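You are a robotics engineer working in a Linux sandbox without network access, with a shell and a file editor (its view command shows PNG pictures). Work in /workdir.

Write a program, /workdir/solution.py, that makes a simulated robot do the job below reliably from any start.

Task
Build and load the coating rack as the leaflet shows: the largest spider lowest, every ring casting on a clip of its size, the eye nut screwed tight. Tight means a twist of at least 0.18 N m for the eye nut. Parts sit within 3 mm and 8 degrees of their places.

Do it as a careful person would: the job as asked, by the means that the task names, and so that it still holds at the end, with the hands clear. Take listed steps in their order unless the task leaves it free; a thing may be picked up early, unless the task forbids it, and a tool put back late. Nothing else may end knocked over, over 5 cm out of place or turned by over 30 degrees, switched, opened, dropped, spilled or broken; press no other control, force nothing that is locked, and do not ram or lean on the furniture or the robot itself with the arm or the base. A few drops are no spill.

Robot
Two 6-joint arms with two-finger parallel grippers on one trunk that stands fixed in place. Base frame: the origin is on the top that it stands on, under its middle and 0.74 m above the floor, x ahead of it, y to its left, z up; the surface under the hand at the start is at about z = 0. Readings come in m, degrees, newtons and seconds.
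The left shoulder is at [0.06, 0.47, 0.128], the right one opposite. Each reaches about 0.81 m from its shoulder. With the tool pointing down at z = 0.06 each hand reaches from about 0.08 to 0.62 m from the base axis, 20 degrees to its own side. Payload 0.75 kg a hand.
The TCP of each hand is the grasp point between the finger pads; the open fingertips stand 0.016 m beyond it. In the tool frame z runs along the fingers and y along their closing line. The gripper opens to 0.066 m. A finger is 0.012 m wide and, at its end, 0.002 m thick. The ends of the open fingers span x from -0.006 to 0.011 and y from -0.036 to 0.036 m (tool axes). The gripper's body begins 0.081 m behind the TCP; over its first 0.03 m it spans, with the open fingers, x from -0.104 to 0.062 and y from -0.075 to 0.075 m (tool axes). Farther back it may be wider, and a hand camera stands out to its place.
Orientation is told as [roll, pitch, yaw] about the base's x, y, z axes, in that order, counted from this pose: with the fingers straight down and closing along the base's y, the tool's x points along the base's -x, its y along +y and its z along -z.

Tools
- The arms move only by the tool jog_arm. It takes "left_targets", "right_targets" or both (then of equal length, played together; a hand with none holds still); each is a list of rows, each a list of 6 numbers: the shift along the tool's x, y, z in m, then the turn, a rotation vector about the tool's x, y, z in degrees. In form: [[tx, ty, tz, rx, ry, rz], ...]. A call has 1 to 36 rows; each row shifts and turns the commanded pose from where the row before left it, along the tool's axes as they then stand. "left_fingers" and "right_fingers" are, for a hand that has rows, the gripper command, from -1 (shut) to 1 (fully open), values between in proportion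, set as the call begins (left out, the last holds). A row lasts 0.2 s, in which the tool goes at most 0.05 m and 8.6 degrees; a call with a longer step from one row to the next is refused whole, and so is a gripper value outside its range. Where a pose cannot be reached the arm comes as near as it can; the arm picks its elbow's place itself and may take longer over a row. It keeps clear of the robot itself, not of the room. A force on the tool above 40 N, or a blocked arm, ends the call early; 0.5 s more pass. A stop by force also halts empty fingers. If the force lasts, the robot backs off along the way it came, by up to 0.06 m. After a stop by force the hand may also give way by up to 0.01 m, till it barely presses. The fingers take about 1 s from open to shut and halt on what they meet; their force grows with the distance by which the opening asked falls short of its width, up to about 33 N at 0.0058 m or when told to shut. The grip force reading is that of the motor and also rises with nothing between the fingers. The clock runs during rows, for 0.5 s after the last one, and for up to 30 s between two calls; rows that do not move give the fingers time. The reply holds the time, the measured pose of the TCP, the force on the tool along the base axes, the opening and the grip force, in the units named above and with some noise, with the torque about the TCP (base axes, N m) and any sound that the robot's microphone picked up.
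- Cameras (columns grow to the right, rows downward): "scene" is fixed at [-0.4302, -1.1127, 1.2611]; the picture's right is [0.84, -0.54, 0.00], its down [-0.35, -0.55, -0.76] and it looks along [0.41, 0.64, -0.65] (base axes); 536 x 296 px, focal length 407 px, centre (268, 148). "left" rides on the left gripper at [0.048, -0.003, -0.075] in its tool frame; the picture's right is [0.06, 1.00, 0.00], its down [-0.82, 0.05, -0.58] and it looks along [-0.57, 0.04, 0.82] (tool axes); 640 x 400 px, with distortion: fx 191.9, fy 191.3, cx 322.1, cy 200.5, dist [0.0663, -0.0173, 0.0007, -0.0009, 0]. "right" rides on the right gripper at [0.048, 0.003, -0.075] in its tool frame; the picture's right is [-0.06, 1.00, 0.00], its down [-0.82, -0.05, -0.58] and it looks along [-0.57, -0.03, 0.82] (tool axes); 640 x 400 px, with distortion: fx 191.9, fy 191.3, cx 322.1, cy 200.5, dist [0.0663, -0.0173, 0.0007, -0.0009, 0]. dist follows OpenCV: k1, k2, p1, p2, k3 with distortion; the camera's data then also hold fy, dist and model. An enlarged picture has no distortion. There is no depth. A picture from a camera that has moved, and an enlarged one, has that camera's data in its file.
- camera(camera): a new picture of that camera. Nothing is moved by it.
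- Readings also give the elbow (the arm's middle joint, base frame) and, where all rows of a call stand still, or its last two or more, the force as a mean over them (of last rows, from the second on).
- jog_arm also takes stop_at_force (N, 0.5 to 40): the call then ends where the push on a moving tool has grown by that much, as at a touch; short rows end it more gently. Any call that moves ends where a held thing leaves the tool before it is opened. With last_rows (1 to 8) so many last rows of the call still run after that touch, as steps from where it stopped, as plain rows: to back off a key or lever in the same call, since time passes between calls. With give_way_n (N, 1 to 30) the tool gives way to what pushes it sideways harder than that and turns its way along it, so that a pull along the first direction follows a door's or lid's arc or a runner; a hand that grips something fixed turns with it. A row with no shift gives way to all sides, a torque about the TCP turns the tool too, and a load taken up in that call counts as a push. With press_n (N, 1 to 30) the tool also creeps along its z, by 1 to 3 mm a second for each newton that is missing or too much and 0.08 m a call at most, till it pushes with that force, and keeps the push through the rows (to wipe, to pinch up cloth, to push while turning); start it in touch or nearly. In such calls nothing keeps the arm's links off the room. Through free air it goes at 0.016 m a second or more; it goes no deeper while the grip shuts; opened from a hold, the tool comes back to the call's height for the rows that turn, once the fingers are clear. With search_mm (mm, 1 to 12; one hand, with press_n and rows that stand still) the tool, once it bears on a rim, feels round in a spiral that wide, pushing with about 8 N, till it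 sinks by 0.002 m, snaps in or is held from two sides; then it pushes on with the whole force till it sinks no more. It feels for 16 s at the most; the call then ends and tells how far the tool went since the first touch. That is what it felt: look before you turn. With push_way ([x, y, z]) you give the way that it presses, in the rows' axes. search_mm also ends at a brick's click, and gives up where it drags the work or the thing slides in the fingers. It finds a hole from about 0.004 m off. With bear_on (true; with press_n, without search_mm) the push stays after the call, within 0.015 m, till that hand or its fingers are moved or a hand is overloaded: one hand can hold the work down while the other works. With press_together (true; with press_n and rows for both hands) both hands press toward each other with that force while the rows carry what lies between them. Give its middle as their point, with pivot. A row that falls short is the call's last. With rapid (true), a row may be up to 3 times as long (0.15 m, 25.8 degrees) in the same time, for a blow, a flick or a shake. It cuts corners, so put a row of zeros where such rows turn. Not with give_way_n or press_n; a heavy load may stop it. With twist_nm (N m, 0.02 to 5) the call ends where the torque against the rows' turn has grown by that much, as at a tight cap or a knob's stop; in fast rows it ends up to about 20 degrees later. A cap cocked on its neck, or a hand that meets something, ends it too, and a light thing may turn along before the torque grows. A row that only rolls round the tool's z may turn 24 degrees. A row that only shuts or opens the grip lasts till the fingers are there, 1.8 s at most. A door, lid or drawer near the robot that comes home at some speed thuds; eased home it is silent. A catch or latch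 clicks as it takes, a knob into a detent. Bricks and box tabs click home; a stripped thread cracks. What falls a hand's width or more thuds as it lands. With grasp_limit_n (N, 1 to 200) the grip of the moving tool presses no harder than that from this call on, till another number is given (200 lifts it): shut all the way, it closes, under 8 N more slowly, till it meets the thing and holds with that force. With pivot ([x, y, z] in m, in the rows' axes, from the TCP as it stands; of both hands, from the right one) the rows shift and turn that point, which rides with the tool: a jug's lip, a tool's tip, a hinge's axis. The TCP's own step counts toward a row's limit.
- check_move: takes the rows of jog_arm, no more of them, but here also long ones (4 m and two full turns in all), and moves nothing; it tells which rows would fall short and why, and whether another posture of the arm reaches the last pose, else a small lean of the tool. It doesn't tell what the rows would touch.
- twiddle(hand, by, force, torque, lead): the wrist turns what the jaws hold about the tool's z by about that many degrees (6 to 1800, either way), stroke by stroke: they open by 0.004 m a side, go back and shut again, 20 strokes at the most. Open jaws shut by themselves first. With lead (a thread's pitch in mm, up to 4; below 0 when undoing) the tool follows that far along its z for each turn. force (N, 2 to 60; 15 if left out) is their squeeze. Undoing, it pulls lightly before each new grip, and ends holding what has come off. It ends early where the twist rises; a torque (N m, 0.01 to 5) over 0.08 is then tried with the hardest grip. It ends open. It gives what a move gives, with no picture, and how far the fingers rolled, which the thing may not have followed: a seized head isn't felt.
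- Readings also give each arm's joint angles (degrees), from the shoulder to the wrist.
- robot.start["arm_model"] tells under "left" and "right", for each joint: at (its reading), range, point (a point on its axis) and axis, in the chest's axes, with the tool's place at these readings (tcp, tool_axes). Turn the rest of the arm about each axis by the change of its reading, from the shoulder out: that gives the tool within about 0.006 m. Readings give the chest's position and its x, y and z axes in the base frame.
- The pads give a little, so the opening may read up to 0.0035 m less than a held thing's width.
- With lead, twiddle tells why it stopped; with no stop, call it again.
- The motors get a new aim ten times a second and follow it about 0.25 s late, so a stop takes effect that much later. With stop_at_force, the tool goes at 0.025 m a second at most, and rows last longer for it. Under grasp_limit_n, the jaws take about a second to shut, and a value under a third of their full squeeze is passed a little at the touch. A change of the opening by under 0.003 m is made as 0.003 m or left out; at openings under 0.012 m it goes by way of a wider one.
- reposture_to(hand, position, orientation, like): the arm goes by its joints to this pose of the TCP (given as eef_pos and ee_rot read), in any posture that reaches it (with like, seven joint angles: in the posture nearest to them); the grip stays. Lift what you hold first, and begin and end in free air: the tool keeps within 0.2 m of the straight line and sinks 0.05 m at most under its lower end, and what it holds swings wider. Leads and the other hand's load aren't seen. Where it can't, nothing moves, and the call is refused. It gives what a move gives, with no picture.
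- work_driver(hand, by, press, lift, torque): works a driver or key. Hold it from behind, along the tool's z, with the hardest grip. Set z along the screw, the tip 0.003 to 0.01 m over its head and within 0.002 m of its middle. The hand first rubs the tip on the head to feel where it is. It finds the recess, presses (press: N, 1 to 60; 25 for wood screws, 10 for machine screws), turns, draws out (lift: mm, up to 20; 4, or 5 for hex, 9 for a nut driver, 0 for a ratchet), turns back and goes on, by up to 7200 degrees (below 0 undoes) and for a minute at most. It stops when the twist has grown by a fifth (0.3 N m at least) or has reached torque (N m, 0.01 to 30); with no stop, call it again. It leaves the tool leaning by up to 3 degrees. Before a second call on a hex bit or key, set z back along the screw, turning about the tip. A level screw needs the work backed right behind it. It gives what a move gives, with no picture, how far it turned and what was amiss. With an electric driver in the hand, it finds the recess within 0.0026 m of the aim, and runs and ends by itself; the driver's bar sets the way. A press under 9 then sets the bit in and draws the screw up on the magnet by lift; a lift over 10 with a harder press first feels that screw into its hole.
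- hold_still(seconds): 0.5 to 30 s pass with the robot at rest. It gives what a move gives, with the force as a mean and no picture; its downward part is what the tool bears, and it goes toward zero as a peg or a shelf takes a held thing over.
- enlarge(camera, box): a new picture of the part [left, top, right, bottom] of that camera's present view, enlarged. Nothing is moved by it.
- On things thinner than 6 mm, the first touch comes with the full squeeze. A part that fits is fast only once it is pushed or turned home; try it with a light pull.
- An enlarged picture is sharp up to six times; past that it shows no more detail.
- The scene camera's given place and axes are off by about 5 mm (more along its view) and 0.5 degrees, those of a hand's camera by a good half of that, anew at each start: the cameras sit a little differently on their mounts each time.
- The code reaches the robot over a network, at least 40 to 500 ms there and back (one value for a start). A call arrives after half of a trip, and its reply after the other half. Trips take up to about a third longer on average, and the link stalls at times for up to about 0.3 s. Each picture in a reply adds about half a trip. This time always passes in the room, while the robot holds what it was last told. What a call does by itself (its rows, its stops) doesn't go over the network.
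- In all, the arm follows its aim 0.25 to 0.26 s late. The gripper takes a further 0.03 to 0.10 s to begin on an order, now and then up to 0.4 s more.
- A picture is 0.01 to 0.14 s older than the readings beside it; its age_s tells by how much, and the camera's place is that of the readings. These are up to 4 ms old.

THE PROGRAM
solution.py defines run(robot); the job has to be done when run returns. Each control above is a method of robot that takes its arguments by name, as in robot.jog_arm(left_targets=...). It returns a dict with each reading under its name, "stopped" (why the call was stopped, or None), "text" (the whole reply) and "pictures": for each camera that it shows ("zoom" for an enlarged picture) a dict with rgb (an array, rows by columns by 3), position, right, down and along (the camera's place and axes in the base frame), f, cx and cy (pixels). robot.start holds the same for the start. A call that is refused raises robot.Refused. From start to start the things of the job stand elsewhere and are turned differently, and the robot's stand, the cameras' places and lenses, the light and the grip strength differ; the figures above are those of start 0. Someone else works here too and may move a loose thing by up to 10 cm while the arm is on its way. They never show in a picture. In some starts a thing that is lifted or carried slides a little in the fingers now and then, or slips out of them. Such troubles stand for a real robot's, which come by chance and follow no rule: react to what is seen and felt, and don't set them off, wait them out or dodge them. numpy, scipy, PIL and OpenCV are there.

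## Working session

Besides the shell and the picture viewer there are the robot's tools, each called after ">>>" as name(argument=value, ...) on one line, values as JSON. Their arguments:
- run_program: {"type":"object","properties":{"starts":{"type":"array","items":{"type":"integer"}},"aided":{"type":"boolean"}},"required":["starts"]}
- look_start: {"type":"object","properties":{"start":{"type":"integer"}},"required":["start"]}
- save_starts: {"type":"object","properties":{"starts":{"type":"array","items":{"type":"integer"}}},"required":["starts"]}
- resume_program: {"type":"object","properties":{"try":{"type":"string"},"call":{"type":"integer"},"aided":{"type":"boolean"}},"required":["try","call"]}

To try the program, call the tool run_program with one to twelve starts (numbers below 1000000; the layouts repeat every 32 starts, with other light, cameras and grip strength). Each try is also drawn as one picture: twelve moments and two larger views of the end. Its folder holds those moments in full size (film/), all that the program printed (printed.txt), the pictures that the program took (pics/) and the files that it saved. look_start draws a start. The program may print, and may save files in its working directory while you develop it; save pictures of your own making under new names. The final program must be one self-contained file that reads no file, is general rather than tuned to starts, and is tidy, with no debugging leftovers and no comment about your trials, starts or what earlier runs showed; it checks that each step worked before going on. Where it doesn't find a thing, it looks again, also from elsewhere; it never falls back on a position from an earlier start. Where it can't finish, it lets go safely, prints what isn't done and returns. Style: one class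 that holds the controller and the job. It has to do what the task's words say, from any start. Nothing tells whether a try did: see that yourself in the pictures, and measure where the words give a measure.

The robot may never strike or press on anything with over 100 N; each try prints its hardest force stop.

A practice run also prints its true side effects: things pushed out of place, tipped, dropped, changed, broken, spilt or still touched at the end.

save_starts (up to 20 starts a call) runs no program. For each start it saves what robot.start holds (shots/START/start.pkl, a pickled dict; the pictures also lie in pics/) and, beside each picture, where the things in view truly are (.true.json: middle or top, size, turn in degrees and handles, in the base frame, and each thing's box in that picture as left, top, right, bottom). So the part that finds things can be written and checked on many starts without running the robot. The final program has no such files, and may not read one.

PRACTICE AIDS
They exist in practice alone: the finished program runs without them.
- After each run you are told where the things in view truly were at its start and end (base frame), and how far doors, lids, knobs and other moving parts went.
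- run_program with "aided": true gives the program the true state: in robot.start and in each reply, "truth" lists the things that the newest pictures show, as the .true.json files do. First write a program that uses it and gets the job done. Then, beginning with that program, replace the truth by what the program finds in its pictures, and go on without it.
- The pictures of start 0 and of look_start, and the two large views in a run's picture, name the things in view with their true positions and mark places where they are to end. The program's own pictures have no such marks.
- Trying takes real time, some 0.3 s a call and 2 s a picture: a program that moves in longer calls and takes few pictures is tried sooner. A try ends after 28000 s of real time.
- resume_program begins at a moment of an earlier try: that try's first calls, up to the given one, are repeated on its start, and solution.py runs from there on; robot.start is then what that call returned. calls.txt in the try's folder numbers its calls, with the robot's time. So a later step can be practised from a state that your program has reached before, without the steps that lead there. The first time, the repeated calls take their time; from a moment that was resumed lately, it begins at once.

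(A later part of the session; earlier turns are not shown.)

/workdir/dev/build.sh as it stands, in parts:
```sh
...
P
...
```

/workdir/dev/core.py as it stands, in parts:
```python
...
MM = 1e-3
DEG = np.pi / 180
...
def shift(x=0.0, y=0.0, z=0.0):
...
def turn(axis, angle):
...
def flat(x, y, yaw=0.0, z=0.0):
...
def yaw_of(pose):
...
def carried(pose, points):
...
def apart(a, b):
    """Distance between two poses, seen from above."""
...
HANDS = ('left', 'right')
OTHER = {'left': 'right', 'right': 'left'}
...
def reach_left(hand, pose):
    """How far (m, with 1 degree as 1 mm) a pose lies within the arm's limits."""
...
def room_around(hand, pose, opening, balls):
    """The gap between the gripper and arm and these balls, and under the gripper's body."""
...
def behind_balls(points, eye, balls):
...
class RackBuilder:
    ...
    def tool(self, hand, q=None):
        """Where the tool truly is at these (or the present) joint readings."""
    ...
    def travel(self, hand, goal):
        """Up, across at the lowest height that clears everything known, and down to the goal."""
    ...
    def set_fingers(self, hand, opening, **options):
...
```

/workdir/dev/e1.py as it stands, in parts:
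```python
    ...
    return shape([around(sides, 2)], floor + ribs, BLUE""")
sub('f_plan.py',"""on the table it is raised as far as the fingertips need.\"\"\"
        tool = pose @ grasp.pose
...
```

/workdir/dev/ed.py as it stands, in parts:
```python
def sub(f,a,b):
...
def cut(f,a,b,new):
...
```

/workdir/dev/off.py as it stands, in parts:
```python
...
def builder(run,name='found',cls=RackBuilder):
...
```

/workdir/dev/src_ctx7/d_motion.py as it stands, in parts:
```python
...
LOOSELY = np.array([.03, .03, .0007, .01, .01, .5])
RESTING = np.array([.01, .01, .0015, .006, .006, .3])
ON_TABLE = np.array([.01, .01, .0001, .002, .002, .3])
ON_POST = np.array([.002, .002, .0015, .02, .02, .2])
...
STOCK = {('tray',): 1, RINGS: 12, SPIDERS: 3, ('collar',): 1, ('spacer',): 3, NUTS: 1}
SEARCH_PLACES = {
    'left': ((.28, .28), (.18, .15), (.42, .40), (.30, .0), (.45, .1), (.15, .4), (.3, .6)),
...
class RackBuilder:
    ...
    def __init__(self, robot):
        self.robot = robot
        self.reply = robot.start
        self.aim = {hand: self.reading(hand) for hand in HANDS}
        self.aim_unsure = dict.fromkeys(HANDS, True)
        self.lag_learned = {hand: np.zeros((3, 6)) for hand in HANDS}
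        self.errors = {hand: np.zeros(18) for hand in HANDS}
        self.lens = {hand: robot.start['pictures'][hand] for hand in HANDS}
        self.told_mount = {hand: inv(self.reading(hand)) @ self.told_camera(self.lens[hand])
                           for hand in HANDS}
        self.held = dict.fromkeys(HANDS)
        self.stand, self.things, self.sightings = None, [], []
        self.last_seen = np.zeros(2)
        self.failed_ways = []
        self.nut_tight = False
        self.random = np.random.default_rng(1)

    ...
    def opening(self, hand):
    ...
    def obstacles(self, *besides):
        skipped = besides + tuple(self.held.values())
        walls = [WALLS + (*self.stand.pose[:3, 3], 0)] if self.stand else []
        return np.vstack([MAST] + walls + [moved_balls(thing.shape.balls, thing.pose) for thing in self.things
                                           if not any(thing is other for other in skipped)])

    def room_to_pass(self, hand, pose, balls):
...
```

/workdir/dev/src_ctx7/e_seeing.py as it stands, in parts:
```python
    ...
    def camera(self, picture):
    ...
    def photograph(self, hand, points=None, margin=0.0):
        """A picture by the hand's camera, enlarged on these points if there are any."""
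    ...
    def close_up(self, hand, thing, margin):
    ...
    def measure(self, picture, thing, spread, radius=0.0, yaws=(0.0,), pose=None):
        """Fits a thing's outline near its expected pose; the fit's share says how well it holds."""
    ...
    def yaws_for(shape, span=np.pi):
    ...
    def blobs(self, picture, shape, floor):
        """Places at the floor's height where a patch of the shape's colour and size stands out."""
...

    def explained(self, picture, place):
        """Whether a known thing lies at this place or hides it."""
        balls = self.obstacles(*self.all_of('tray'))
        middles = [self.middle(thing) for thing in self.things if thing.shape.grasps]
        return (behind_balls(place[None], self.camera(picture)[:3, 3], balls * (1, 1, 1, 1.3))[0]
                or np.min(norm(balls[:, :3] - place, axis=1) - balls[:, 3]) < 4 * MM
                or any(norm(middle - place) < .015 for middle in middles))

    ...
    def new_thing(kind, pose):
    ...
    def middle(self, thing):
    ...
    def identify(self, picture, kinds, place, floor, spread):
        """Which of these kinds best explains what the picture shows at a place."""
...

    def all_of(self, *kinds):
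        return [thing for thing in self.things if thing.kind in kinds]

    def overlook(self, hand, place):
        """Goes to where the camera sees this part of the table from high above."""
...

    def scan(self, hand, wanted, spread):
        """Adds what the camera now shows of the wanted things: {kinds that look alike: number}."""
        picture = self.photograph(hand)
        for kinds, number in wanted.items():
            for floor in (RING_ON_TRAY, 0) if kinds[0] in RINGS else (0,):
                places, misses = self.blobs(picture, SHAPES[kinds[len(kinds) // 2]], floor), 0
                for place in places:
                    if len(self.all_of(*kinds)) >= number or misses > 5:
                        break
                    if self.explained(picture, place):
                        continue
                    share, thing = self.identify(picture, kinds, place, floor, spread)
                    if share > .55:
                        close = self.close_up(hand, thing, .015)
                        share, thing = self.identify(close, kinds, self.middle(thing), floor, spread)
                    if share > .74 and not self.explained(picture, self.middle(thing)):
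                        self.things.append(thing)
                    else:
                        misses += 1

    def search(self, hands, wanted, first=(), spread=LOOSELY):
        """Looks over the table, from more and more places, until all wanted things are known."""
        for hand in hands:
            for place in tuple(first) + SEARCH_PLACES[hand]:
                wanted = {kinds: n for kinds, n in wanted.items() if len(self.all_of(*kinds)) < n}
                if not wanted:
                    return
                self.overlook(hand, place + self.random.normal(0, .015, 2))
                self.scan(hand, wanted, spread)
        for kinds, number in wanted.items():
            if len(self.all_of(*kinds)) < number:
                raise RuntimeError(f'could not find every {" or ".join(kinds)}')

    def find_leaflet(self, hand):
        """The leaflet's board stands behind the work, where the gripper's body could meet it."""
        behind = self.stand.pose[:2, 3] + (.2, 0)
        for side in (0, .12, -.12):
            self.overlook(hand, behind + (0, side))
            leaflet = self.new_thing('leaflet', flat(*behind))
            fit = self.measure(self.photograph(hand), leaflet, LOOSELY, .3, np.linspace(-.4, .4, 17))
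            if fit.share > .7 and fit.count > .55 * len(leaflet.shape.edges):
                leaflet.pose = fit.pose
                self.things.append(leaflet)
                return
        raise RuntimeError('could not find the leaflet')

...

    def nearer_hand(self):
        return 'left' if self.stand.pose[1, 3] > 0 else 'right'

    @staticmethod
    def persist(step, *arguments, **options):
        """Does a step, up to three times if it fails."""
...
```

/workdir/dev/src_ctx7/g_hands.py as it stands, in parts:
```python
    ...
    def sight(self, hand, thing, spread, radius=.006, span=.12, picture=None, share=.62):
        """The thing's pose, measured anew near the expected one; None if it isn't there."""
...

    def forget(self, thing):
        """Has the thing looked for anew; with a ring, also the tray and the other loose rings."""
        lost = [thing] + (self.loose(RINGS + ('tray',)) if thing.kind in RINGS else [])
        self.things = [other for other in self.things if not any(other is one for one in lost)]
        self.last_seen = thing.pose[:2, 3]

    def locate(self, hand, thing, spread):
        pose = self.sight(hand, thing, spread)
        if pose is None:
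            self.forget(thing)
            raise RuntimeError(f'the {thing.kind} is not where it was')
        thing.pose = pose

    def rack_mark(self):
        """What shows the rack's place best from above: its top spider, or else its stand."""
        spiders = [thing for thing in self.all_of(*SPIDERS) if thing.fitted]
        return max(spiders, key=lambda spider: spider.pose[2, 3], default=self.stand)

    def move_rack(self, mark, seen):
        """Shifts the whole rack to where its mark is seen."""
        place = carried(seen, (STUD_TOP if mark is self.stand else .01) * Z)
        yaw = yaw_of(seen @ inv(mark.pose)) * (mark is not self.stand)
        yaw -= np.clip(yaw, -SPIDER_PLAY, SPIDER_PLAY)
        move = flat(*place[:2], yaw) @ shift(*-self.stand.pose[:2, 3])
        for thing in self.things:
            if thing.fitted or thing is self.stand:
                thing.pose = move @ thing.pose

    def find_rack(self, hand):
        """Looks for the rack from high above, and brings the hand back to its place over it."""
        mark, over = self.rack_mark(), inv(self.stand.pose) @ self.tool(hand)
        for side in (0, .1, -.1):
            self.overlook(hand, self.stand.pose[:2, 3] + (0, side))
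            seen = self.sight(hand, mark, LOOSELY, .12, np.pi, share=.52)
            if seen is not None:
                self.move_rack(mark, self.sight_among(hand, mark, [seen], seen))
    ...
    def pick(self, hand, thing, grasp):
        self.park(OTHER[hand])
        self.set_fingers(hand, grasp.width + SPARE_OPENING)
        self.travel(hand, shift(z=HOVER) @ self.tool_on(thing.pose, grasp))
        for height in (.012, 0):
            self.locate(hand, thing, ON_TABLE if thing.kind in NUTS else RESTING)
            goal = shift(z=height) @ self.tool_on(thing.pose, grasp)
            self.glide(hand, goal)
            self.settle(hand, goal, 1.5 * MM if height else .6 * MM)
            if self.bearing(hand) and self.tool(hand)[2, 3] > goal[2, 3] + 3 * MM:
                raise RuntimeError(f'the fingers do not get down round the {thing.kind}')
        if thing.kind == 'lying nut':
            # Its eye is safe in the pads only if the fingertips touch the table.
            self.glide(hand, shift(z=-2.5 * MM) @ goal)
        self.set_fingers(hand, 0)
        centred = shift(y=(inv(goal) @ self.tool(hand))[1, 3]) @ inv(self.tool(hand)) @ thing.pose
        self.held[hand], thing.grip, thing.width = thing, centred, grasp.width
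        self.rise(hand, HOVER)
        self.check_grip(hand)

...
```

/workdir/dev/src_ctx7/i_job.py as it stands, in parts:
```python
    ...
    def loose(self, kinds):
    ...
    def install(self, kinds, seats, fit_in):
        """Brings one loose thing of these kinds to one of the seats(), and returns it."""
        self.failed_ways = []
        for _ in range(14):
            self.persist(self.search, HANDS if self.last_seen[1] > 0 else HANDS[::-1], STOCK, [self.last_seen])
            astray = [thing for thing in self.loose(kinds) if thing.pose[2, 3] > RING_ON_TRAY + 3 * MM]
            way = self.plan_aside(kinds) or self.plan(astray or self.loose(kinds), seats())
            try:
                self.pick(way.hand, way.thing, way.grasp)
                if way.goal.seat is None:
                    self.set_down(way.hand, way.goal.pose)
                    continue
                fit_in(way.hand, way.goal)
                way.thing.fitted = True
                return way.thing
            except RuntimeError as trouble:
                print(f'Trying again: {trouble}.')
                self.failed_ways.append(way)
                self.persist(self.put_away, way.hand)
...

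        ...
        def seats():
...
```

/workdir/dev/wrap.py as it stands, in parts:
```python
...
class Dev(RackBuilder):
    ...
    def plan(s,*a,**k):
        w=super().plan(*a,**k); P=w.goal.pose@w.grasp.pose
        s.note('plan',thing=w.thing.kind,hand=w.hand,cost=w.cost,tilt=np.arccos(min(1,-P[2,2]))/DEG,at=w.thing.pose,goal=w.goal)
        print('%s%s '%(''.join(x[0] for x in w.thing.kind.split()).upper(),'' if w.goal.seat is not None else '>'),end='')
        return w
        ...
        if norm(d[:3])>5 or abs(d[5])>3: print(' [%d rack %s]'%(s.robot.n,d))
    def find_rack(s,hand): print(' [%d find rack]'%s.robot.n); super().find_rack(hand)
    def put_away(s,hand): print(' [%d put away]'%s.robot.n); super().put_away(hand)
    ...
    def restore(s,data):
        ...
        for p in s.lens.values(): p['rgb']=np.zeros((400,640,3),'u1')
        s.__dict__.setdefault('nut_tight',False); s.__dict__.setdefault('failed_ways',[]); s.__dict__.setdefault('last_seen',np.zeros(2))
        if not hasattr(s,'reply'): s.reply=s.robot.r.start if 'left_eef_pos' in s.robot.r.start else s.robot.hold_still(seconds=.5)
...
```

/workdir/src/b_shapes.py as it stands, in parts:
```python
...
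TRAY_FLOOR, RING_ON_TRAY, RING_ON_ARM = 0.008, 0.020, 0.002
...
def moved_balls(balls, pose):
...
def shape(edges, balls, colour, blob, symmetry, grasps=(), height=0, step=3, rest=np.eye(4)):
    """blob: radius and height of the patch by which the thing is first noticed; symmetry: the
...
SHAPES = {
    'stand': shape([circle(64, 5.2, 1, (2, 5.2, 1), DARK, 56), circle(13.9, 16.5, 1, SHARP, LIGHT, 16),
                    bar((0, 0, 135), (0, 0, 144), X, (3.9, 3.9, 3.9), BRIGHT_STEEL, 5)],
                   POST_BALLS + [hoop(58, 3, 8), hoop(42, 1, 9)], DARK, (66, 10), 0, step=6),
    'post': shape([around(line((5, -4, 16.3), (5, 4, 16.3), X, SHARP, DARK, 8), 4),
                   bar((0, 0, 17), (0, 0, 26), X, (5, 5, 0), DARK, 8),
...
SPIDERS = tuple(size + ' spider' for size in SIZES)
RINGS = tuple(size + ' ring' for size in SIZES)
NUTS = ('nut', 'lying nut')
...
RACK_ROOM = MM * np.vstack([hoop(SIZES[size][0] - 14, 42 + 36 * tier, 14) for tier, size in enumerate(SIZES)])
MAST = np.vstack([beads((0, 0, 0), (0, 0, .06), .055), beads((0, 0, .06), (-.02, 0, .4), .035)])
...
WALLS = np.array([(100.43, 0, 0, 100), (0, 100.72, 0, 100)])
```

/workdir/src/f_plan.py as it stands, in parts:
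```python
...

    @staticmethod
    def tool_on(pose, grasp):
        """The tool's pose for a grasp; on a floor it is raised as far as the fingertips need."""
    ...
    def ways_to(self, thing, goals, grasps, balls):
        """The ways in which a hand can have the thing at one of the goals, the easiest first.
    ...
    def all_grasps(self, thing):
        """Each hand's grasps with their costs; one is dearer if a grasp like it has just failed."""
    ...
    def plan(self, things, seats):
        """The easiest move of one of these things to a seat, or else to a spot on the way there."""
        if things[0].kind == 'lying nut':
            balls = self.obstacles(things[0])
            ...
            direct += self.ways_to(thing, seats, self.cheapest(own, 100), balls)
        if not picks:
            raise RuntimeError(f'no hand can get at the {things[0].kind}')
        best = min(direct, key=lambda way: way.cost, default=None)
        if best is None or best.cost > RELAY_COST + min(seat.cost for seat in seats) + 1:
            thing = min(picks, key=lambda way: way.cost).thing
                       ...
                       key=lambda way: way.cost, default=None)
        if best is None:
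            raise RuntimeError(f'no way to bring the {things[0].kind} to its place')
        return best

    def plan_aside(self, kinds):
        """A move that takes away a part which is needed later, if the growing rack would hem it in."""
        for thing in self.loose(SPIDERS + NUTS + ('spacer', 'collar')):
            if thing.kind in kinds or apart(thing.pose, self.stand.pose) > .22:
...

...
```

```bash
cd /workdir/dev; cat > e2.py <<'E'
from ed import *
sub('d_motion.py',"ON_TABLE = np.array","""AT_ANY_HEIGHT = np.array([.01, .01, .008, .006, .006, .3])
LEANING = np.array([.01, .01, .008, .25, .25, .3])
ON_TABLE = np.array""")
sub('d_motion.py',"""SEARCH_PLACES = {""","""RINGS_BY_SIZE = {(kind,): 4 for kind in RINGS}
SEARCH_PLACES = {""")
sub('d_motion.py',"""        self.last_seen = np.zeros(2)
""","""        self.last_seen, self.steps_short_of_parts = [np.zeros(2)], 0
""")
cut('e_seeing.py',"    def explained(self","    @staticmethod\n    def new_thing",'''    def explained(self, picture, place, kinds):
        """Whether a known thing lies at this place or hides it. A ring that is looked for by its
        size may lie on a loose ring of another size."""
        skipped = self.loose(set(RINGS) - set(kinds) if kinds[0] in RINGS else ()) + self.all_of('tray')
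        balls = self.obstacles(*skipped)
        middles = [self.middle(thing) for thing in self.all_but(*skipped) if thing.shape.grasps]
        return (behind_balls(place[None], self.camera(picture)[:3, 3], balls * (1, 1, 1, 1.3))[0]
                or np.min(norm(balls[:, :3] - place, axis=1) - balls[:, 3]) < 4 * MM
                or any(norm(middle - place) < .015 for middle in middles))

''')
sub('e_seeing.py',"""    def all_of(self, *kinds):
        return [thing for thing in self.things if thing.kind in kinds]
""",'''    def identify_fallen(self, picture, kinds, ring):
        """The same for a ring that may lie at any height there, or lean on something."""
        leans = [(X, 0)] + list(itertools.product((X, Y), (-25 * DEG, 25 * DEG)))
        level, candidates = flat(*ring.pose[:2, 3], yaw_of(ring.pose), ring.pose[2, 3]), []
        for kind, way_round, (axis, lean) in itertools.product(kinds, (0, np.pi), leans):
            thing = self.new_thing(kind, level @ turn(Z, way_round) @ turn(axis, lean))
            fit = self.measure(picture, thing, LEANING if lean else AT_ANY_HEIGHT, .008, self.yaws_for(thing.shape, .2))
            thing.pose = fit.pose
            candidates.append((fit.share * min(1, fit.count / len(thing.shape.edges) / .55) - .15 * abs(lean), thing))
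        return max(candidates, key=lambda candidate: candidate[0])

    def all_of(self, *kinds):
        return [thing for thing in self.things if thing.kind in kinds]

    def all_but(self, *things):
        return [thing for thing in self.things if not any(thing is other for other in things)]
''')
sub('d_motion.py',"""        skipped = besides + tuple(self.held.values())
        walls = [WALLS + (*self.stand.pose[:3, 3], 0)] if self.stand else []
        return np.vstack([MAST] + walls + [moved_balls(thing.shape.balls, thing.pose) for thing in self.things
                                           if not any(thing is other for other in skipped)])
""","""        walls = [WALLS + (*self.stand.pose[:3, 3], 0)] if self.stand else []
        return np.vstack([MAST] + walls + [moved_balls(thing.shape.balls, thing.pose)
                                           for thing in self.all_but(*besides, *self.held.values())])
""")
cut('e_seeing.py',"    def scan(self","    def find_leaflet",'''    def scan(self, hand, wanted, spread):
        """Adds what the camera now shows of the wanted things: {kinds that look alike: number}.
        Rings wait for the tray, which tells how high they lie."""
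        picture = self.photograph(hand)
        for kinds, number in wanted.items():
            for floor in (RING_ON_TRAY, 0) * len(self.all_of('tray')) if kinds[0] in RINGS else (0,):
                places, misses = self.blobs(picture, SHAPES[kinds[len(kinds) // 2]], floor), 0
                for place in places:
                    if len(self.all_of(*kinds)) >= number or misses > 5:
                        break
                    if self.explained(picture, place, kinds):
                        continue
                    share, thing = self.identify(picture, kinds, place, floor, spread)
                    if share > .55:
                        close = self.close_up(hand, thing, .015)
                        share, thing = self.identify(close, kinds, self.middle(thing), floor, spread)
                        if kinds[0] in RINGS and .4 < share < .85:
                            share, thing = self.identify_fallen(close, kinds, thing)
                    if share > .74 and not self.explained(picture, self.middle(thing), kinds):
                        self.things.append(thing)
                    else:
                        misses += 1

    def search(self, hands, wanted, first=(), spread=LOOSELY):
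        """Looks over the table, from more and more places, until all wanted things are known."""
        views = [(self.nearer_hand(place), place) for place in first]
        for hand, place in views + [(hand, place) for hand in hands for place in SEARCH_PLACES[hand]]:
            wanted = {kinds: n for kinds, n in wanted.items() if len(self.all_of(*kinds)) < n}
            if not wanted:
                return
            self.overlook(hand, place + self.random.normal(0, .015, 2))
            self.scan(hand, wanted, spread)
        for kinds, number in wanted.items():
            if len(self.all_of(*kinds)) < number:
                raise RuntimeError(f'could not find every {" or ".join(kinds)}')

''')
sub('e_seeing.py',"""    def nearer_hand(self):
        return 'left' if self.stand.pose[1, 3] > 0 else 'right'
""","""    def nearer_hand(self, place=None):
        \"\"\"The hand on the side of this place, or of the rack.\"\"\"
        return 'left' if (self.stand.pose[:2, 3] if place is None else place)[1] > 0 else 'right'
""")
cut('g_hands.py',"    def forget(self","    def rack_mark",'''    def forget(self, thing):
        """Has the thing looked for anew; with a ring, also the tray and the other loose rings."""
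        trays, rings = (self.all_of('tray'), self.loose(RINGS)) if thing.kind in RINGS else ([], [])
        self.things = self.all_but(thing, *trays, *rings)
        self.last_seen = [lost.pose[:2, 3] for lost in trays + [thing]]

    def take_stock(self, kinds):
        """Looks for whatever is missing. One part may hide another, so the work goes on for a few
        steps without it, as long as a thing of these kinds is at hand."""
        hand = self.nearer_hand(self.last_seen[-1])
        for wanted in (STOCK, STOCK | RINGS_BY_SIZE, STOCK | RINGS_BY_SIZE):
            try:
                self.search((hand, OTHER[hand]), wanted, self.last_seen)
                if self.loose(kinds):
                    return
            except RuntimeError as trouble:
                print(f'Looking again: {trouble}.')
        self.steps_short_of_parts += 1
        if not self.loose(kinds) or self.steps_short_of_parts > 4:
            raise RuntimeError('a part is not to be found')

    def locate(self, hand, thing):
        """Measures a loose thing from close by."""
        picture = self.close_up(hand, thing, .009)
        pose = self.sight(hand, thing, ON_TABLE if thing.kind in NUTS else RESTING, picture=picture,
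                          share=.85 if thing.kind in RINGS else .62)
        if pose is None and thing.kind in RINGS:
            share, ring = self.identify_fallen(picture, (thing.kind,), thing)
            pose = ring.pose if share > .66 else None
        if pose is None:
            self.forget(thing)
            raise RuntimeError(f'the {thing.kind} is not where it was')
        thing.pose = pose

''')
sub('g_hands.py',"""            self.locate(hand, thing, ON_TABLE if thing.kind in NUTS else RESTING)
            goal = shift(z=height) @ self.tool_on(thing.pose, grasp)
""","""            self.locate(hand, thing)
            goal = shift(z=height) @ self.tool_on(thing.pose, grasp)
            if room_around(hand, shift(z=-height) @ goal, self.opening(hand), self.obstacles(thing)) < -2 * MM:
                raise RuntimeError(f'the {thing.kind} needs another grasp')
""")
sub('f_plan.py',"self.loose(SPIDERS + NUTS + ('spacer', 'collar')):","self.loose(SPIDERS + RINGS + NUTS + ('spacer', 'collar')):")
sub('f_plan.py',"""        if not picks:
            raise RuntimeError(f'no hand can get at the {things[0].kind}')
        best = min(direct, key=lambda way: way.cost, default=None)
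        if best is None or best.cost""","""        best = min(direct, key=lambda way: way.cost, default=None)
        if picks and (best is None or best.cost""")
sub('f_plan.py',"""for seat in seats) + 1:""","""for seat in seats) + 1):""")
sub('f_plan.py',"""        if best is None:
            raise RuntimeError(f'no way to bring the {things[0].kind} to its place')
        return best""","""        return best""")
sub('f_plan.py',"or else to a spot on the way there.","or else to a spot on the way there, if any.")
sub('i_job.py',"""            self.persist(self.search, HANDS if self.last_seen[1] > 0 else HANDS[::-1], STOCK, [self.last_seen])
            astray = [thing for thing in self.loose(kinds) if thing.pose[2, 3] > RING_ON_TRAY + 3 * MM]
            way = self.plan_aside(kinds) or self.plan(astray or self.loose(kinds), seats())
""","""            self.take_stock(kinds)
            astray = [thing for thing in self.loose(kinds) if thing.pose[2, 3] > RING_ON_TRAY + 3 * MM]
            way = (self.plan_aside(kinds) or astray and self.plan(astray, seats())
                   or self.plan(self.loose(kinds), seats()))
            if way is None:
                print(f'Looking again: no hand can bring the {kinds[0]} from where it was seen.')
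                self.forget(self.loose(kinds)[0])
                continue
""")
E
python e2.py; python - <<'E'
import re
p='/workdir/dev/wrap.py'; s=open(p).read()
s=s.replace("w=super().plan(*a,**k); P=w.goal","w=super().plan(*a,**k)\n        if w is None: return w\n        P=w.goal")
s=s.replace("s.__dict__.setdefault('last_seen',np.zeros(2))","s.__dict__.setdefault('steps_short_of_parts',0); s.last_seen=list(np.reshape(s.last_seen,(-1,2)))")
s=s.replace("    def find_rack(s,hand):","""    def identify_fallen(s,p,*a):
        r=super().identify_fallen(p,*a); t=r[1]
        if r[0]>.66: print(' [%d fallen %s %.2f %s tilt %.0f]'%(p['n'],t.kind,r[0],(t.pose[:3,3]*1e3).round(),np.arccos(min(1,t.pose[2,2]))/DEG))
        return r
    def find_rack(s,hand):""")
open(p,'w').write(s)
E
./build.sh; cat > w11.py <<'E'
from off import *
import glob,os,time
for d in sorted(glob.glob('/workdir/runs/03[056]_*')):
    run=os.path.basename(d); b,P,L=builder(run,'found'); b.failed_ways=[]; out=[]; t0=time.time()
    for t in b.loose(RINGS):
        if apart(t.pose,b.stand.pose)>.22: continue
        later=np.vstack([b.obstacles(t),moved_balls(RACK_ROOM,b.stand.pose)])
        w=b.ways_to(t,[b.goal(t.pose)],b.all_grasps(t),later)
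        out.append('%s %.0f:%s'%(t.kind[0],apart(t.pose,b.stand.pose)*1e3,'%.1f%s'%(w[0].cost,'e' if w[0].index>41 else '') if w else 'NONE'))
    print(run,(b.stand.pose[:2,3]*1e3).round(),out,'%.1fs'%(time.time()-t0))
E
python w11.py; python w6.py 036_start14 036_start20
```

```text
030_start0 [315. 157.] ['m 212:0.8', 'm 146:NONE', 's 163:0.8', 'l 163:1.6'] 0.5s
030_start12 [310. 158.] ['m 175:1.0', 's 167:0.8', 'l 213:1.4'] 0.3s
030_start13 [ 307. -142.] ['s 208:0.5'] 0.1s
030_start2 [313. -40.] ['m 181:0.6', 's 218:0.5', 'l 165:0.9'] 0.3s
030_start23 [307.  62.] ['m 208:0.7', 'm 142:NONE', 's 215:0.5', 's 152:1.8', 'l 169:1.2'] 0.5s
030_start31 [316. 162.] ['m 191:0.7', 'l 174:1.0'] 0.2s
030_start4 [ 314. -141.] ['m 215:0.7', 'l 196:1.0'] 0.3s
036_start14 stand [304. -36.   0.] [('leaflet', array([507., -57.,   0.]), 0), ('tray', array([258., 208.,   0.]), -7)]
[('lying nut', array([ 404., -513.,    8.]), -88), ('collar', array([ 483., -484.,    5.]), 0), ('small ring', array([322., 100.,  22.]), -7)]
small ring [322. 100.  20.] ways 0
left [[2.0, 1.0, 173.0, -50.0], [7.0, -1.0, 173.0, -45.0], [7.0, -1.0, -7.0, 45.0], [12.0, -2.0, -7.0, 40.0]]
right [[-8.0, -6.0, -7.0, -50.0], [-7.0, -9.0, 173.0, 50.0], [-9.0, -7.0, 173.0, 45.0], [-10.0, -6.0, -7.0, -45.0]]
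036_start20 stand [309.  11.   0.] [('leaflet', array([498., 108.,  -0.]), 1), ('tray', array([332., 315.,   1.]), 13)]
[('lying nut', array([ 600., -219.,    8.]), -160), ('collar', array([ 473., -353.,    5.]), 0), ('small ring', array([446., 217.,  14.]), 10)]
small ring [446. 217.  11.] ways 12
left [[33.0, 16.0, -80.0, 10.0], [29.0, 15.0, 100.0, -10.0], [38.0, 14.0, -80.0, -0.0], [26.0, 11.0, 100.0, -20.0]]
right [[-96.0, -3.0, -80.0, 40.0], [-99.0, 1.0, 100.0, -40.0], [-103.0, -20.0, -170.0, 50.0], [-105.0, -20.0, 10.0, -50.0]]Traceback (most recent call last):
  File "/workdir/dev/w11.py", line 4, in <module>
    run=os.path.basename(d); b,P,L=builder(run,'found'); b.failed_ways=[]; out=[]; t0=time.time()
                                   ~~~~~~~^^^^^^^^^^^^^
  File "/workdir/dev/off.py", line 8, in builder
    L=load(run); e=[e for e in L if e['kind']=='snap' and (name is None or e['name']==name)][-1]
                   ~~~~~~~~~~~~~~~~~~~~~~~~~~~~~~~~~~~~~~~~~~~~~~~~~~~~~~~~~~~~~~~~~~~~~~~~~^^^^
IndexError: list index out of range
```

```bash
cd /workdir/dev; sed -i "s#runs/03\[056\]_\*#runs/03[56]_*#" w11.py; python w11.py
```

```text
035_start1 [319.  61.] ['m 211:0.7', 'l 220:1.0'] 0.2s
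035_start10 [312.  56.] ['l 215:1.0'] 0.1s
035_start3 [306.  62.] ['m 169:0.7', 'l 154:2.5', 's 205:0.4'] 0.3s
035_start5 [318. -39.] ['m 213:0.7', 'l 219:0.9', 'm 147:4.7', 'l 156:1.7', 's 171:0.7'] 0.6s
035_start6 [300. -39.] ['s 170:0.6'] 0.1s
035_start7 [ 312. -145.] ['s 167:0.8', 'm 200:0.7'] 0.3s
035_start8 [311. 163.] [] 0.0s
035_start9 [309.  61.] ['m 191:0.7', 's 183:0.5'] 0.2s
036_start14 [305. -37.] ['m 214:0.7', 's 203:0.5', 'm 153:1.9', 's 137:NONE', 'l 200:0.8'] 0.5s
036_start15 [309.  12.] ['m 158:1.3', 's 183:0.6', 'l 163:1.3'] 0.3s
036_start16 [312. 157.] ['m 197:0.9', 's 161:1.3'] 0.1s
036_start17 [309. 151.] ['m 189:0.7', 'l 199:1.3', 's 205:0.5'] 0.3s
036_start18 [303.  61.] ['s 217:0.5'] 0.1s
036_start19 [307. 155.] ['l 198:1.0'] 0.1s
036_start20 [309.  12.] ['m 215:0.6', 'l 191:0.9'] 0.2s
036_start21 [311. 167.] ['m 186:0.7', 'l 164:1.2'] 0.2s
036_start22 [309.   7.] ['m 160:1.1', 's 188:0.6', 'l 161:1.5'] 0.3s
036_start9 [309.  60.] ['m 190:0.7', 's 182:0.5'] 0.2s
```

```bash
cd /workdir/dev; cat > drop2.py <<'E'
def experiment(b):
    rng=np.random.default_rng(int(abs(b.robot.start['left_eef_pos'][0])*1e4)); last=[-1]
    class R(Dev):
        def pick(s,hand,thing,grasp):
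            super().pick(hand,thing,grasp)
            n=sum(t.fitted for t in s.things)
            if thing.kind in RINGS and n>last[0] and n>=2 and hand=='left':
                last[0]=n
                if rng.random()<.35: return
                tray=s.all_of('tray')[0]; T=s.tool(hand)
                for _ in range(50):
                    p=carried(tray.pose,np.r_[rng.uniform(-.1,.1),rng.uniform(-.15,.12),rng.uniform(.07,.18)])
                    G=shift(*(p-T[:3,3]))@T
                    if reach_left(hand,G)>.01 and room_around(hand,G,.05,s.obstacles())>.02: break
                s.travel(hand,G); s.set_fingers(hand,.06); s.set_fingers(hand,0)
                print('[%d DROP %s]'%(s.robot.n,thing.kind),end=' ')
                raise RuntimeError('dropped')
        def fasten(s): pass
    b.__class__=R
    b.run()
E
./build.sh dev/drop2.py
```

```text
(no output)
```

>>> run_program(starts=[24,25,26,27], aided=true)

```text
start 24: the program ran to its end; ended at 2257 s after 947 calls; force stops 0; side effects: none; picture: runs/038_start24/film.png
truly, at the start (base frame, m): spacer middle [0.399, -0.392, 0.008], turned -96.0 degrees; large spider middle [0.285, -0.275, 0.01], turned -45.0 degrees; large ring casting middle [0.196, 0.339, 0.023], turned -25.0 degrees; large ring casting middle [0.168, 0.279, 0.023], turned -25.0 degrees; large ring casting middle [0.14, 0.22, 0.023], turned -25.0 degrees; large ring casting middle [0.112, 0.16, 0.023], turned -25.0 degrees; spacer middle [0.496, -0.381, 0.008], turned -72.0 degrees; medium spider middle [0.27, -0.445, 0.01], turned -45.0 degrees; medium ring casting middle [0.266, 0.306, 0.023], turned -25.0 degrees; medium ring casting middle [0.238, 0.246, 0.023], turned -25.0 degrees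; medium ring casting middle [0.21, 0.186, 0.023], turned -25.0 degrees; medium ring casting middle [0.182, 0.127, 0.023], turned -25.0 degrees; spacer middle [0.477, -0.551, 0.008], turned -98.0 degrees; small spider middle [0.445, -0.255, 0.01], turned -45.0 degrees; small ring casting middle [0.328, 0.277, 0.023], turned -25.0 degrees; small ring casting middle [0.3, 0.217, 0.023], turned -25.0 degrees
truly, at the end (base frame, m): spacer middle [0.31, -0.04, 0.026], turned -180.0 degrees; large spider middle [0.31, -0.04, 0.044], turned 180.0 degrees; large ring casting middle [0.385, -0.038, 0.039], turned -1.0 degrees; large ring casting middle [0.309, 0.035, 0.039], turned 90.0 degrees; large ring casting middle [0.312, -0.115, 0.039], turned -90.0 degrees; large ring casting middle [0.235, -0.041, 0.039], turned 179.0 degrees; spacer middle [0.496, -0.381, 0.008], turned -72.0 degrees; medium spider middle [0.31, -0.04, 0.08], turned -135.0 degrees; medium ring casting middle [-0.017, 0.122, 0.003], turned -48.0 degrees; medium ring casting middle [0.354, -0.082, 0.075], turned -45.0 degrees; medium ring casting middle [0.352, 0.005, 0.075], turned 45.0 degrees; medium ring casting middle [0.268, -0.085, 0.075], turned -134.0 degrees; spacer middle [0.31, -0.039, 0.062], turned -105.0 degrees; small spider middle [0.445, -0.255, 0.01], turned -45.0 degrees; small ring casting middle [0.328, 0.277, 0.023], turned -25.0 degrees; small ring casting middle [0.305, 0.23, 0.018], turned -25.0 degrees
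 [77 fallen small ring 0.92 [243.  99.  26.] tilt 0]
S LS LR [175 DROP large ring] Trying again: dropped.
 [175 put away]
 [196 fallen small ring 0.92 [225.  61.   2.] tilt 29]
197 aside:small ring LR  [223 fallen large ring 0.92 [216.  22.  -3.] tilt 1]
LR> LR LR> LR LR S MS MR> MR MR> [466 DROP medium ring] Trying again: dropped.
 [466 put away]
 [481 fallen small ring 0.82 [ 394. -389.    2.] tilt 0]
 [497 fallen small ring 0.92 [275. 166.  20.] tilt 45]
Looking again: could not find every large ring or medium ring or small ring.
 [568 fallen medium ring 0.84 [296. 189.   8.] tilt 0]
MR> MR MR [621 DROP medium ring] Trying again: dropped.
 [621 put away]
 [629 fallen medium ring 1.00 [148. 175.   7.] tilt 0]
 [642 fallen small ring 0.67 [ 393. -392.   -1.] tilt 0]
 [646 fallen small ring 0.73 [ 393. -390.    1.] tilt 0]
 [658 fallen medium ring 0.81 [296. 189.   7.] tilt 0]
 [689 fallen small ring 0.87 [156. 132.  65.] tilt 0]
MR> MR MR> [742 DROP medium ring] Trying again: dropped.
 [742 put away]
 [751 fallen small ring 0.78 [303. 228.  19.] tilt 34]
 [764 fallen small ring 0.67 [ 393. -392.   -1.] tilt 0]
 [767 fallen small ring 0.73 [ 394. -391.    1.] tilt 0]
 [771 fallen small ring 0.92 [275. 166.  19.] tilt 45]
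 [777 fallen small ring 0.79 [ 397. -401.   -8.] tilt 0]
MR> Trying again: the medium ring is not where it was.
 [781 put away]
 [788 fallen small ring 0.88 [304. 228.  14.] tilt 36]
 [800 fallen small ring 0.70 [ 393. -392.   -0.] tilt 0]
 [803 fallen small ring 0.73 [ 394. -391.    1.] tilt 0]
 [809 fallen small ring 0.80 [275. 174.  34.] tilt 0]
Looking again: could not find every large ring or medium ring or small ring.
 [866 fallen small ring 0.75 [276. 165.  15.] tilt 19]
Looking again: could not find every medium ring.
Looking again: could not find every medium ring.
Stopping: a part is not to be found.
Not done: 1 x spacer not fitted, 1 x collar not fitted, 1 x small spider not fitted, 1 x medium ring not fitted, 4 x small ring not fitted, eye nut not tight.
cpu 311 calls 947

start 25: the program ran to its end; ended at 2905 s after 1306 calls; force stops 0; side effects: none; picture: runs/038_start25/film.png
truly, at the start (base frame, m): spacer middle [0.465, -0.27, 0.008], turned -88.0 degrees; large spider middle [0.283, -0.199, 0.01], turned -47.0 degrees; large ring casting middle [0.289, 0.448, 0.023], turned -32.0 degrees; large ring casting middle [0.254, 0.392, 0.023], turned -32.0 degrees; large ring casting middle [0.22, 0.336, 0.023], turned -32.0 degrees; large ring casting middle [0.185, 0.28, 0.023], turned -32.0 degrees; spacer middle [0.555, -0.204, 0.008], turned -156.0 degrees; medium spider middle [0.27, -0.345, 0.01], turned -45.0 degrees; medium ring casting middle [0.355, 0.407, 0.023], turned -32.0 degrees; medium ring casting middle [0.321, 0.351, 0.023], turned -32.0 degrees; medium ring casting middle [0.286, 0.294, 0.023], turned -32.0 degrees; medium ring casting middle [0.251, 0.238, 0.023], turned -32.0 degrees; spacer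 middle [0.44, -0.394, 0.008], turned 27.0 degrees; small spider middle [0.387, -0.134, 0.01], turned -33.0 degrees; small ring casting middle [0.413, 0.371, 0.023], turned -32.0 degrees; small ring casting middle [0.378, 0.315, 0.023], turned -32.0 degrees
truly, at the end (base frame, m): spacer middle [0.465, -0.27, 0.008], turned -88.0 degrees; large spider middle [0.31, 0.06, 0.044], turned -179.0 degrees; large ring casting middle [0.3, 0.246, 0.011], turned -36.0 degrees; large ring casting middle [0.312, -0.016, 0.039], turned -90.0 degrees; large ring casting middle [0.307, 0.135, 0.039], turned 90.0 degrees; large ring casting middle [0.386, 0.062, 0.039], turned -179.0 degrees; spacer middle [0.555, -0.204, 0.008], turned -156.0 degrees; medium spider middle [0.27, -0.345, 0.01], turned -45.0 degrees; medium ring casting middle [0.355, 0.407, 0.023], turned -32.0 degrees; medium ring casting middle [0.321, 0.351, 0.023], turned -32.0 degrees; medium ring casting middle [0.286, 0.294, 0.023], turned -32.0 degrees; medium ring casting middle [0.251, 0.238, 0.023], turned -32.0 degrees; spacer middle [0.31, 0.06, 0.026], turned -9.0 degrees; small spider middle [0.387, -0.134, 0.01], turned -33.0 degrees; small ring casting middle [0.413, 0.371, 0.023], turned -32.0 degrees; small ring casting middle [0.378, 0.315, 0.023], turned -32.0 degrees
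 [1029 fallen large ring 1.00 [294. 246.   5.] tilt 0]
 [1032 fallen large ring 0.91 [295. 247.   3.] tilt 0]
 [1049 fallen small ring 0.77 [334. 245.  21.] tilt 16]
Looking again: no hand can bring the large ring from where it was seen.
 [1059 fallen small ring 0.93 [296. 210.  33.] tilt 0]
 [1063 fallen large ring 1.00 [294. 246.   5.] tilt 0]
 [1066 fallen large ring 1.00 [294. 246.   5.] tilt 0]
 [1074 fallen large ring 0.91 [294. 249.   3.] tilt 0]
 [1087 fallen small ring 0.72 [332. 240.  25.] tilt 18]
 [1105 fallen small ring 0.77 [333. 248.  17.] tilt 19]
Looking again: no hand can bring the large ring from where it was seen.
 [1115 fallen small ring 0.98 [296. 209.  32.] tilt 0]
 [1119 fallen large ring 1.00 [293. 246.   4.] tilt 0]
 [1122 fallen large ring 1.00 [293. 246.   4.] tilt 0]
 [1132 fallen large ring 0.74 [292. 246.  15.] tilt 6]
 [1143 fallen small ring 0.73 [334. 248.  19.] tilt 16]
 [1175 fallen small ring 0.72 [332. 244.  21.] tilt 11]
Looking again: could not find every large ring or medium ring or small ring.
 [1179 fallen large ring 1.00 [294. 246.   5.] tilt 0]
 [1182 fallen large ring 1.00 [294. 247.   4.] tilt 0]
 [1185 fallen large ring 1.00 [294. 246.   5.] tilt 0]
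 [1188 fallen large ring 0.96 [295. 247.   3.] tilt 0]
 [1195 fallen medium ring 0.74 [298. 242.  27.] tilt 27]
 [1206 fallen small ring 0.78 [333. 244.  21.] tilt 21]
Looking again: no hand can bring the large ring from where it was seen.
 [1216 fallen small ring 0.95 [297. 209.  32.] tilt 0]
 [1221 fallen large ring 1.00 [294. 246.   4.] tilt 0]
 [1224 fallen large ring 1.00 [294. 246.   5.] tilt 0]
 [1227 fallen large ring 0.93 [294. 247.   3.] tilt 0]
 [1245 fallen small ring 0.68 [333. 242.  24.] tilt 20]
 [1266 fallen small ring 0.72 [332. 245.  21.] tilt 21]
 [1283 fallen small ring 0.72 [331. 240.  25.] tilt 0]
Looking again: could not find every large ring or medium ring or small ring.
 [1287 fallen large ring 1.00 [294. 246.   5.] tilt 0]
 [1290 fallen large ring 1.00 [293. 247.   4.] tilt 0]
 [1293 fallen large ring 1.00 [294. 246.   5.] tilt 0]
 [1303 fallen small ring 0.75 [307. 351.  27.] tilt 17]
Looking again: no hand can bring the large ring from where it was seen.
Stopping: the large ring would not go to its place.
Not done: 2 x spacer not fitted, 1 x collar not fitted, 1 x medium spider not fitted, 1 x small spider not fitted, 1 x large ring not fitted, 4 x medium ring not fitted, 4 x small ring not fitted, eye nut not tight.
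cpu 735 calls 1306

start 26: the program ran to its end; ended at 1447 s after 823 calls; force stops 0; side effects: none; picture: runs/038_start26/film.png
truly, at the start (base frame, m): spacer middle [0.518, -0.281, 0.008], turned -17.0 degrees; large spider middle [0.285, -0.175, 0.01], turned -45.0 degrees; large ring casting middle [0.3, 0.44, 0.023], turned -24.0 degrees; large ring casting middle [0.273, 0.38, 0.023], turned -24.0 degrees; large ring casting middle [0.245, 0.32, 0.023], turned -24.0 degrees; large ring casting middle [0.218, 0.26, 0.023], turned -24.0 degrees; medium spider middle [0.27, -0.345, 0.01], turned -45.0 degrees; medium ring casting middle [0.371, 0.408, 0.023], turned -24.0 degrees; medium ring casting middle [0.344, 0.348, 0.023], turned -24.0 degrees; medium ring casting middle [0.316, 0.287, 0.023], turned -24.0 degrees; medium ring casting middle [0.289, 0.227, 0.023], turned -24.0 degrees; spacer middle [0.424, -0.472, 0.008], turned -80.0 degrees; small spider middle [0.445, -0.155, 0.01], turned -45.0 degrees; small ring casting middle [0.433, 0.379, 0.023], turned -24.0 degrees; small ring casting middle [0.405, 0.319, 0.023], turned -24.0 degrees; small ring casting middle [0.378, 0.259, 0.023], turned -24.0 degrees
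truly, at the end (base frame, m): spacer middle [0.518, -0.281, 0.008], turned -17.0 degrees; large spider middle [0.31, 0.06, 0.044], turned -90.0 degrees; large ring casting middle [0.385, 0.062, 0.039], turned 0.0 degrees; large ring casting middle [0.307, 0.135, 0.039], turned 90.0 degrees; large ring casting middle [0.254, 0.278, 0.011], turned -115.0 degrees; large ring casting middle [0.235, 0.058, 0.039], turned -180.0 degrees; spacer middle [0.412, -0.357, 0.008], turned -97.0 degrees; medium spider middle [0.27, -0.345, 0.01], turned -45.0 degrees; medium ring casting middle [0.371, 0.408, 0.023], turned -24.0 degrees; medium ring casting middle [0.344, 0.348, 0.023], turned -24.0 degrees; medium ring casting middle [0.316, 0.287, 0.023], turned -24.0 degrees; medium ring casting middle [0.289, 0.227, 0.023], turned -24.0 degrees; spacer middle [0.31, 0.06, 0.026], turned -170.0 degrees; small spider middle [0.445, -0.155, 0.01], turned -45.0 degrees; small ring casting middle [0.433, 0.379, 0.023], turned -25.0 degrees; small ring casting middle [0.405, 0.319, 0.023], turned -24.0 degrees
3 [255. 275.   2.] tilt 0]
 [684 fallen large ring 0.88 [256. 276.   4.] tilt 0]
 [689 fallen medium ring 0.89 [249. 256.  58.] tilt 0]
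Looking again: no hand can bring the large ring from where it was seen.
 [696 fallen large ring 0.95 [254. 275.   3.] tilt 0]
 [698 fallen small ring 0.87 [376. 255.  26.] tilt 42]
 [703 fallen large ring 0.95 [255. 276.   2.] tilt 0]
 [706 fallen large ring 0.94 [255. 275.   2.] tilt 0]
 [710 fallen large ring 0.87 [255. 275.  10.] tilt 9]
 [715 fallen medium ring 0.88 [249. 256.  58.] tilt 0]
Looking again: no hand can bring the large ring from where it was seen.
 [722 fallen large ring 0.95 [254. 275.   3.] tilt 0]
 [723 fallen small ring 0.88 [376. 256.  23.] tilt 0]
 [729 fallen large ring 0.95 [255. 275.   2.] tilt 0]
 [732 fallen large ring 0.94 [255. 276.   2.] tilt 0]
 [735 fallen large ring 0.88 [255. 275.   9.] tilt 8]
 [740 fallen medium ring 0.88 [249. 256.  58.] tilt 0]
Looking again: no hand can bring the large ring from where it was seen.
 [748 fallen large ring 0.94 [254. 275.   4.] tilt 0]
 [749 fallen medium ring 0.87 [388. 245. -27.] tilt 19]
 [754 fallen large ring 0.94 [255. 275.   3.] tilt 0]
Looking again: no hand can bring the large ring from where it was seen.
 [763 fallen small ring 0.87 [374. 257.  29.] tilt 8]
 [764 fallen large ring 0.93 [254. 275.   4.] tilt 0]
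 [769 fallen large ring 0.94 [255. 275.   2.] tilt 0]
 [772 fallen large ring 0.95 [255. 276.   3.] tilt 0]
 [775 fallen medium ring 0.90 [249. 260.  57.] tilt 0]
Looking again: no hand can bring the large ring from where it was seen.
 [782 fallen large ring 0.94 [254. 275.   4.] tilt 0]
 [784 fallen small ring 0.87 [374. 257.  30.] tilt 8]
 [789 fallen large ring 0.94 [255. 276.   2.] tilt 0]
 [794 fallen medium ring 0.90 [249. 259.  57.] tilt 0]
Looking again: no hand can bring the large ring from where it was seen.
 [801 fallen large ring 0.95 [254. 275.   3.] tilt 0]
 [808 fallen large ring 0.95 [255. 275.   2.] tilt 0]
 [811 fallen large ring 0.94 [255. 276.   2.] tilt 0]
 [814 fallen large ring 0.86 [256. 276.   6.] tilt 0]
 [820 fallen medium ring 0.89 [248. 256.  57.] tilt 0]
Looking again: no hand can bring the large ring from where it was seen.
Stopping: the large ring would not go to its place.
Not done: 2 x spacer not fitted, 1 x collar not fitted, 1 x medium spider not fitted, 1 x small spider not fitted, 1 x large ring not fitted, 4 x medium ring not fitted, 4 x small ring not fitted, eye nut not tight.
cpu 406 calls 823

start 27: the program ran to its end; ended at 3274 s after 1591 calls; force stops 0; side effects: none; picture: runs/038_start27/film.png
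truly, at the start (base frame, m): spacer middle [0.49, -0.573, 0.008], turned 170.0 degrees; large spider middle [0.285, -0.375, 0.01], turned -45.0 degrees; large ring casting middle [0.188, 0.293, 0.023], turned -8.0 degrees; large ring casting middle [0.179, 0.227, 0.023], turned -8.0 degrees; large ring casting middle [0.169, 0.162, 0.023], turned -8.0 degrees; large ring casting middle [0.16, 0.097, 0.023], turned -8.0 degrees; spacer middle [0.395, -0.533, 0.008], turned -90.0 degrees; medium spider middle [0.244, -0.586, 0.01], turned -49.0 degrees; medium ring casting middle [0.265, 0.281, 0.023], turned -8.0 degrees; medium ring casting middle [0.256, 0.216, 0.023], turned -8.0 degrees; medium ring casting middle [0.246, 0.151, 0.023], turned -8.0 degrees; medium ring casting middle [0.237, 0.085, 0.023], turned -8.0 degrees; small spider middle [0.445, -0.355, 0.01], turned -45.0 degrees; small ring casting middle [0.332, 0.272, 0.023], turned -8.0 degrees; small ring casting middle [0.323, 0.206, 0.023], turned -8.0 degrees; small ring casting middle [0.314, 0.141, 0.023], turned -8.0 degrees
truly, at the end (base frame, m): spacer middle [0.31, -0.14, 0.026], turned 27.0 degrees; large spider middle [0.31, -0.14, 0.044], turned 90.0 degrees; large ring casting middle [0.298, 0.107, 0.011], turned -9.0 degrees; large ring casting middle [0.172, 0.005, 0.006], turned 2.0 degrees; large ring casting middle [0.163, -0.016, 0.003], turned 5.0 degrees; large ring casting middle [0.308, -0.065, 0.039], turned 90.0 degrees; spacer middle [0.395, -0.533, 0.008], turned -90.0 degrees; medium spider middle [0.244, -0.586, 0.01], turned -49.0 degrees; medium ring casting middle [0.265, 0.281, 0.023], turned -8.0 degrees; medium ring casting middle [0.256, 0.216, 0.023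], turned -8.0 degrees; medium ring casting middle [0.246, 0.151, 0.023], turned -8.0 degrees; medium ring casting middle [0.237, 0.085, 0.023], turned -8.0 degrees; spacer middle [0.629, -0.462, 0.008], turned 56.0 degrees; small spider middle [0.445, -0.355, 0.01], turned -45.0 degrees; small ring casting middle [0.332, 0.272, 0.023], turned -8.0 degrees; small ring casting middle [0.323, 0.206, 0.023], turned -8.0 degrees
was seen.
 [1163 fallen small ring 0.77 [312. 117.  19.] tilt 0]
 [1164 fallen small ring 0.87 [307.  72.  25.] tilt 0]
 [1165 fallen large ring 0.89 [182. 187.  11.] tilt 18]
 [1166 fallen large ring 0.83 [174. 156.  19.] tilt 21]
 [1185 fallen large ring 0.90 [183. 185.  16.] tilt 15]
Looking again: could not find every large ring or medium ring or small ring.
 [1238 fallen large ring 0.90 [182. 184.  14.] tilt 15]
 [1239 fallen large ring 0.67 [303. 108.  17.] tilt 4]
 [1278 fallen large ring 0.78 [305. 101.   6.] tilt 0]
Looking again: no hand can bring the large ring from where it was seen.
 [1289 fallen small ring 0.78 [312. 117.  17.] tilt 0]
 [1290 fallen small ring 0.88 [306.  73.  27.] tilt 0]
 [1291 fallen large ring 0.90 [182. 186.  12.] tilt 15]
 [1296 fallen large ring 0.77 [176. 155.  21.] tilt 22]
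 [1312 fallen large ring 0.90 [183. 185.  16.] tilt 15]
Looking again: could not find every large ring or medium ring or small ring.
 [1371 fallen large ring 0.80 [182. 185.  17.] tilt 15]
Looking again: could not find every large ring or medium ring or small ring.
 [1432 fallen large ring 0.91 [182. 184.  14.] tilt 31]
Looking again: could not find every large ring or medium ring or small ring.
Looking again: no hand can bring the large ring from where it was seen.
 [1475 fallen small ring 0.80 [312. 117.  23.] tilt 41]
 [1477 fallen large ring 0.90 [182. 186.   5.] tilt 0]
 [1480 fallen large ring 0.82 [173. 156.  19.] tilt 21]
 [1481 fallen large ring 0.88 [182. 185.  13.] tilt 18]
 [1486 fallen large ring 0.89 [182. 185.  13.] tilt 18]
 [1492 fallen large ring 0.87 [182. 186.  12.] tilt 18]
 [1500 fallen large ring 0.90 [183. 185.  16.] tilt 14]
 [1501 fallen large ring 0.81 [303. 104.  12.] tilt 0]
Looking again: could not find every large ring or medium ring or small ring.
 [1534 fallen large ring 0.91 [182. 186.   8.] tilt 0]
 [1537 fallen large ring 0.88 [182. 185.  14.] tilt 18]
 [1543 fallen large ring 0.89 [182. 186.  14.] tilt 18]
 [1557 fallen large ring 0.90 [183. 185.  16.] tilt 15]
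 [1558 fallen medium ring 0.73 [298. 119.  35.] tilt 0]
 [1559 fallen large ring 0.72 [303. 107.  15.] tilt 0]
 [1565 fallen large ring 0.86 [304. 103.   4.] tilt 0]
LR> Stopping: the large ring would not go to its place.
Not done: 2 x spacer not fitted, 1 x collar not fitted, 1 x medium spider not fitted, 1 x small spider not fitted, 3 x large ring not fitted, 4 x medium ring not fitted, 4 x small ring not fitted, eye nut not tight.
cpu 1004 calls 1591
```

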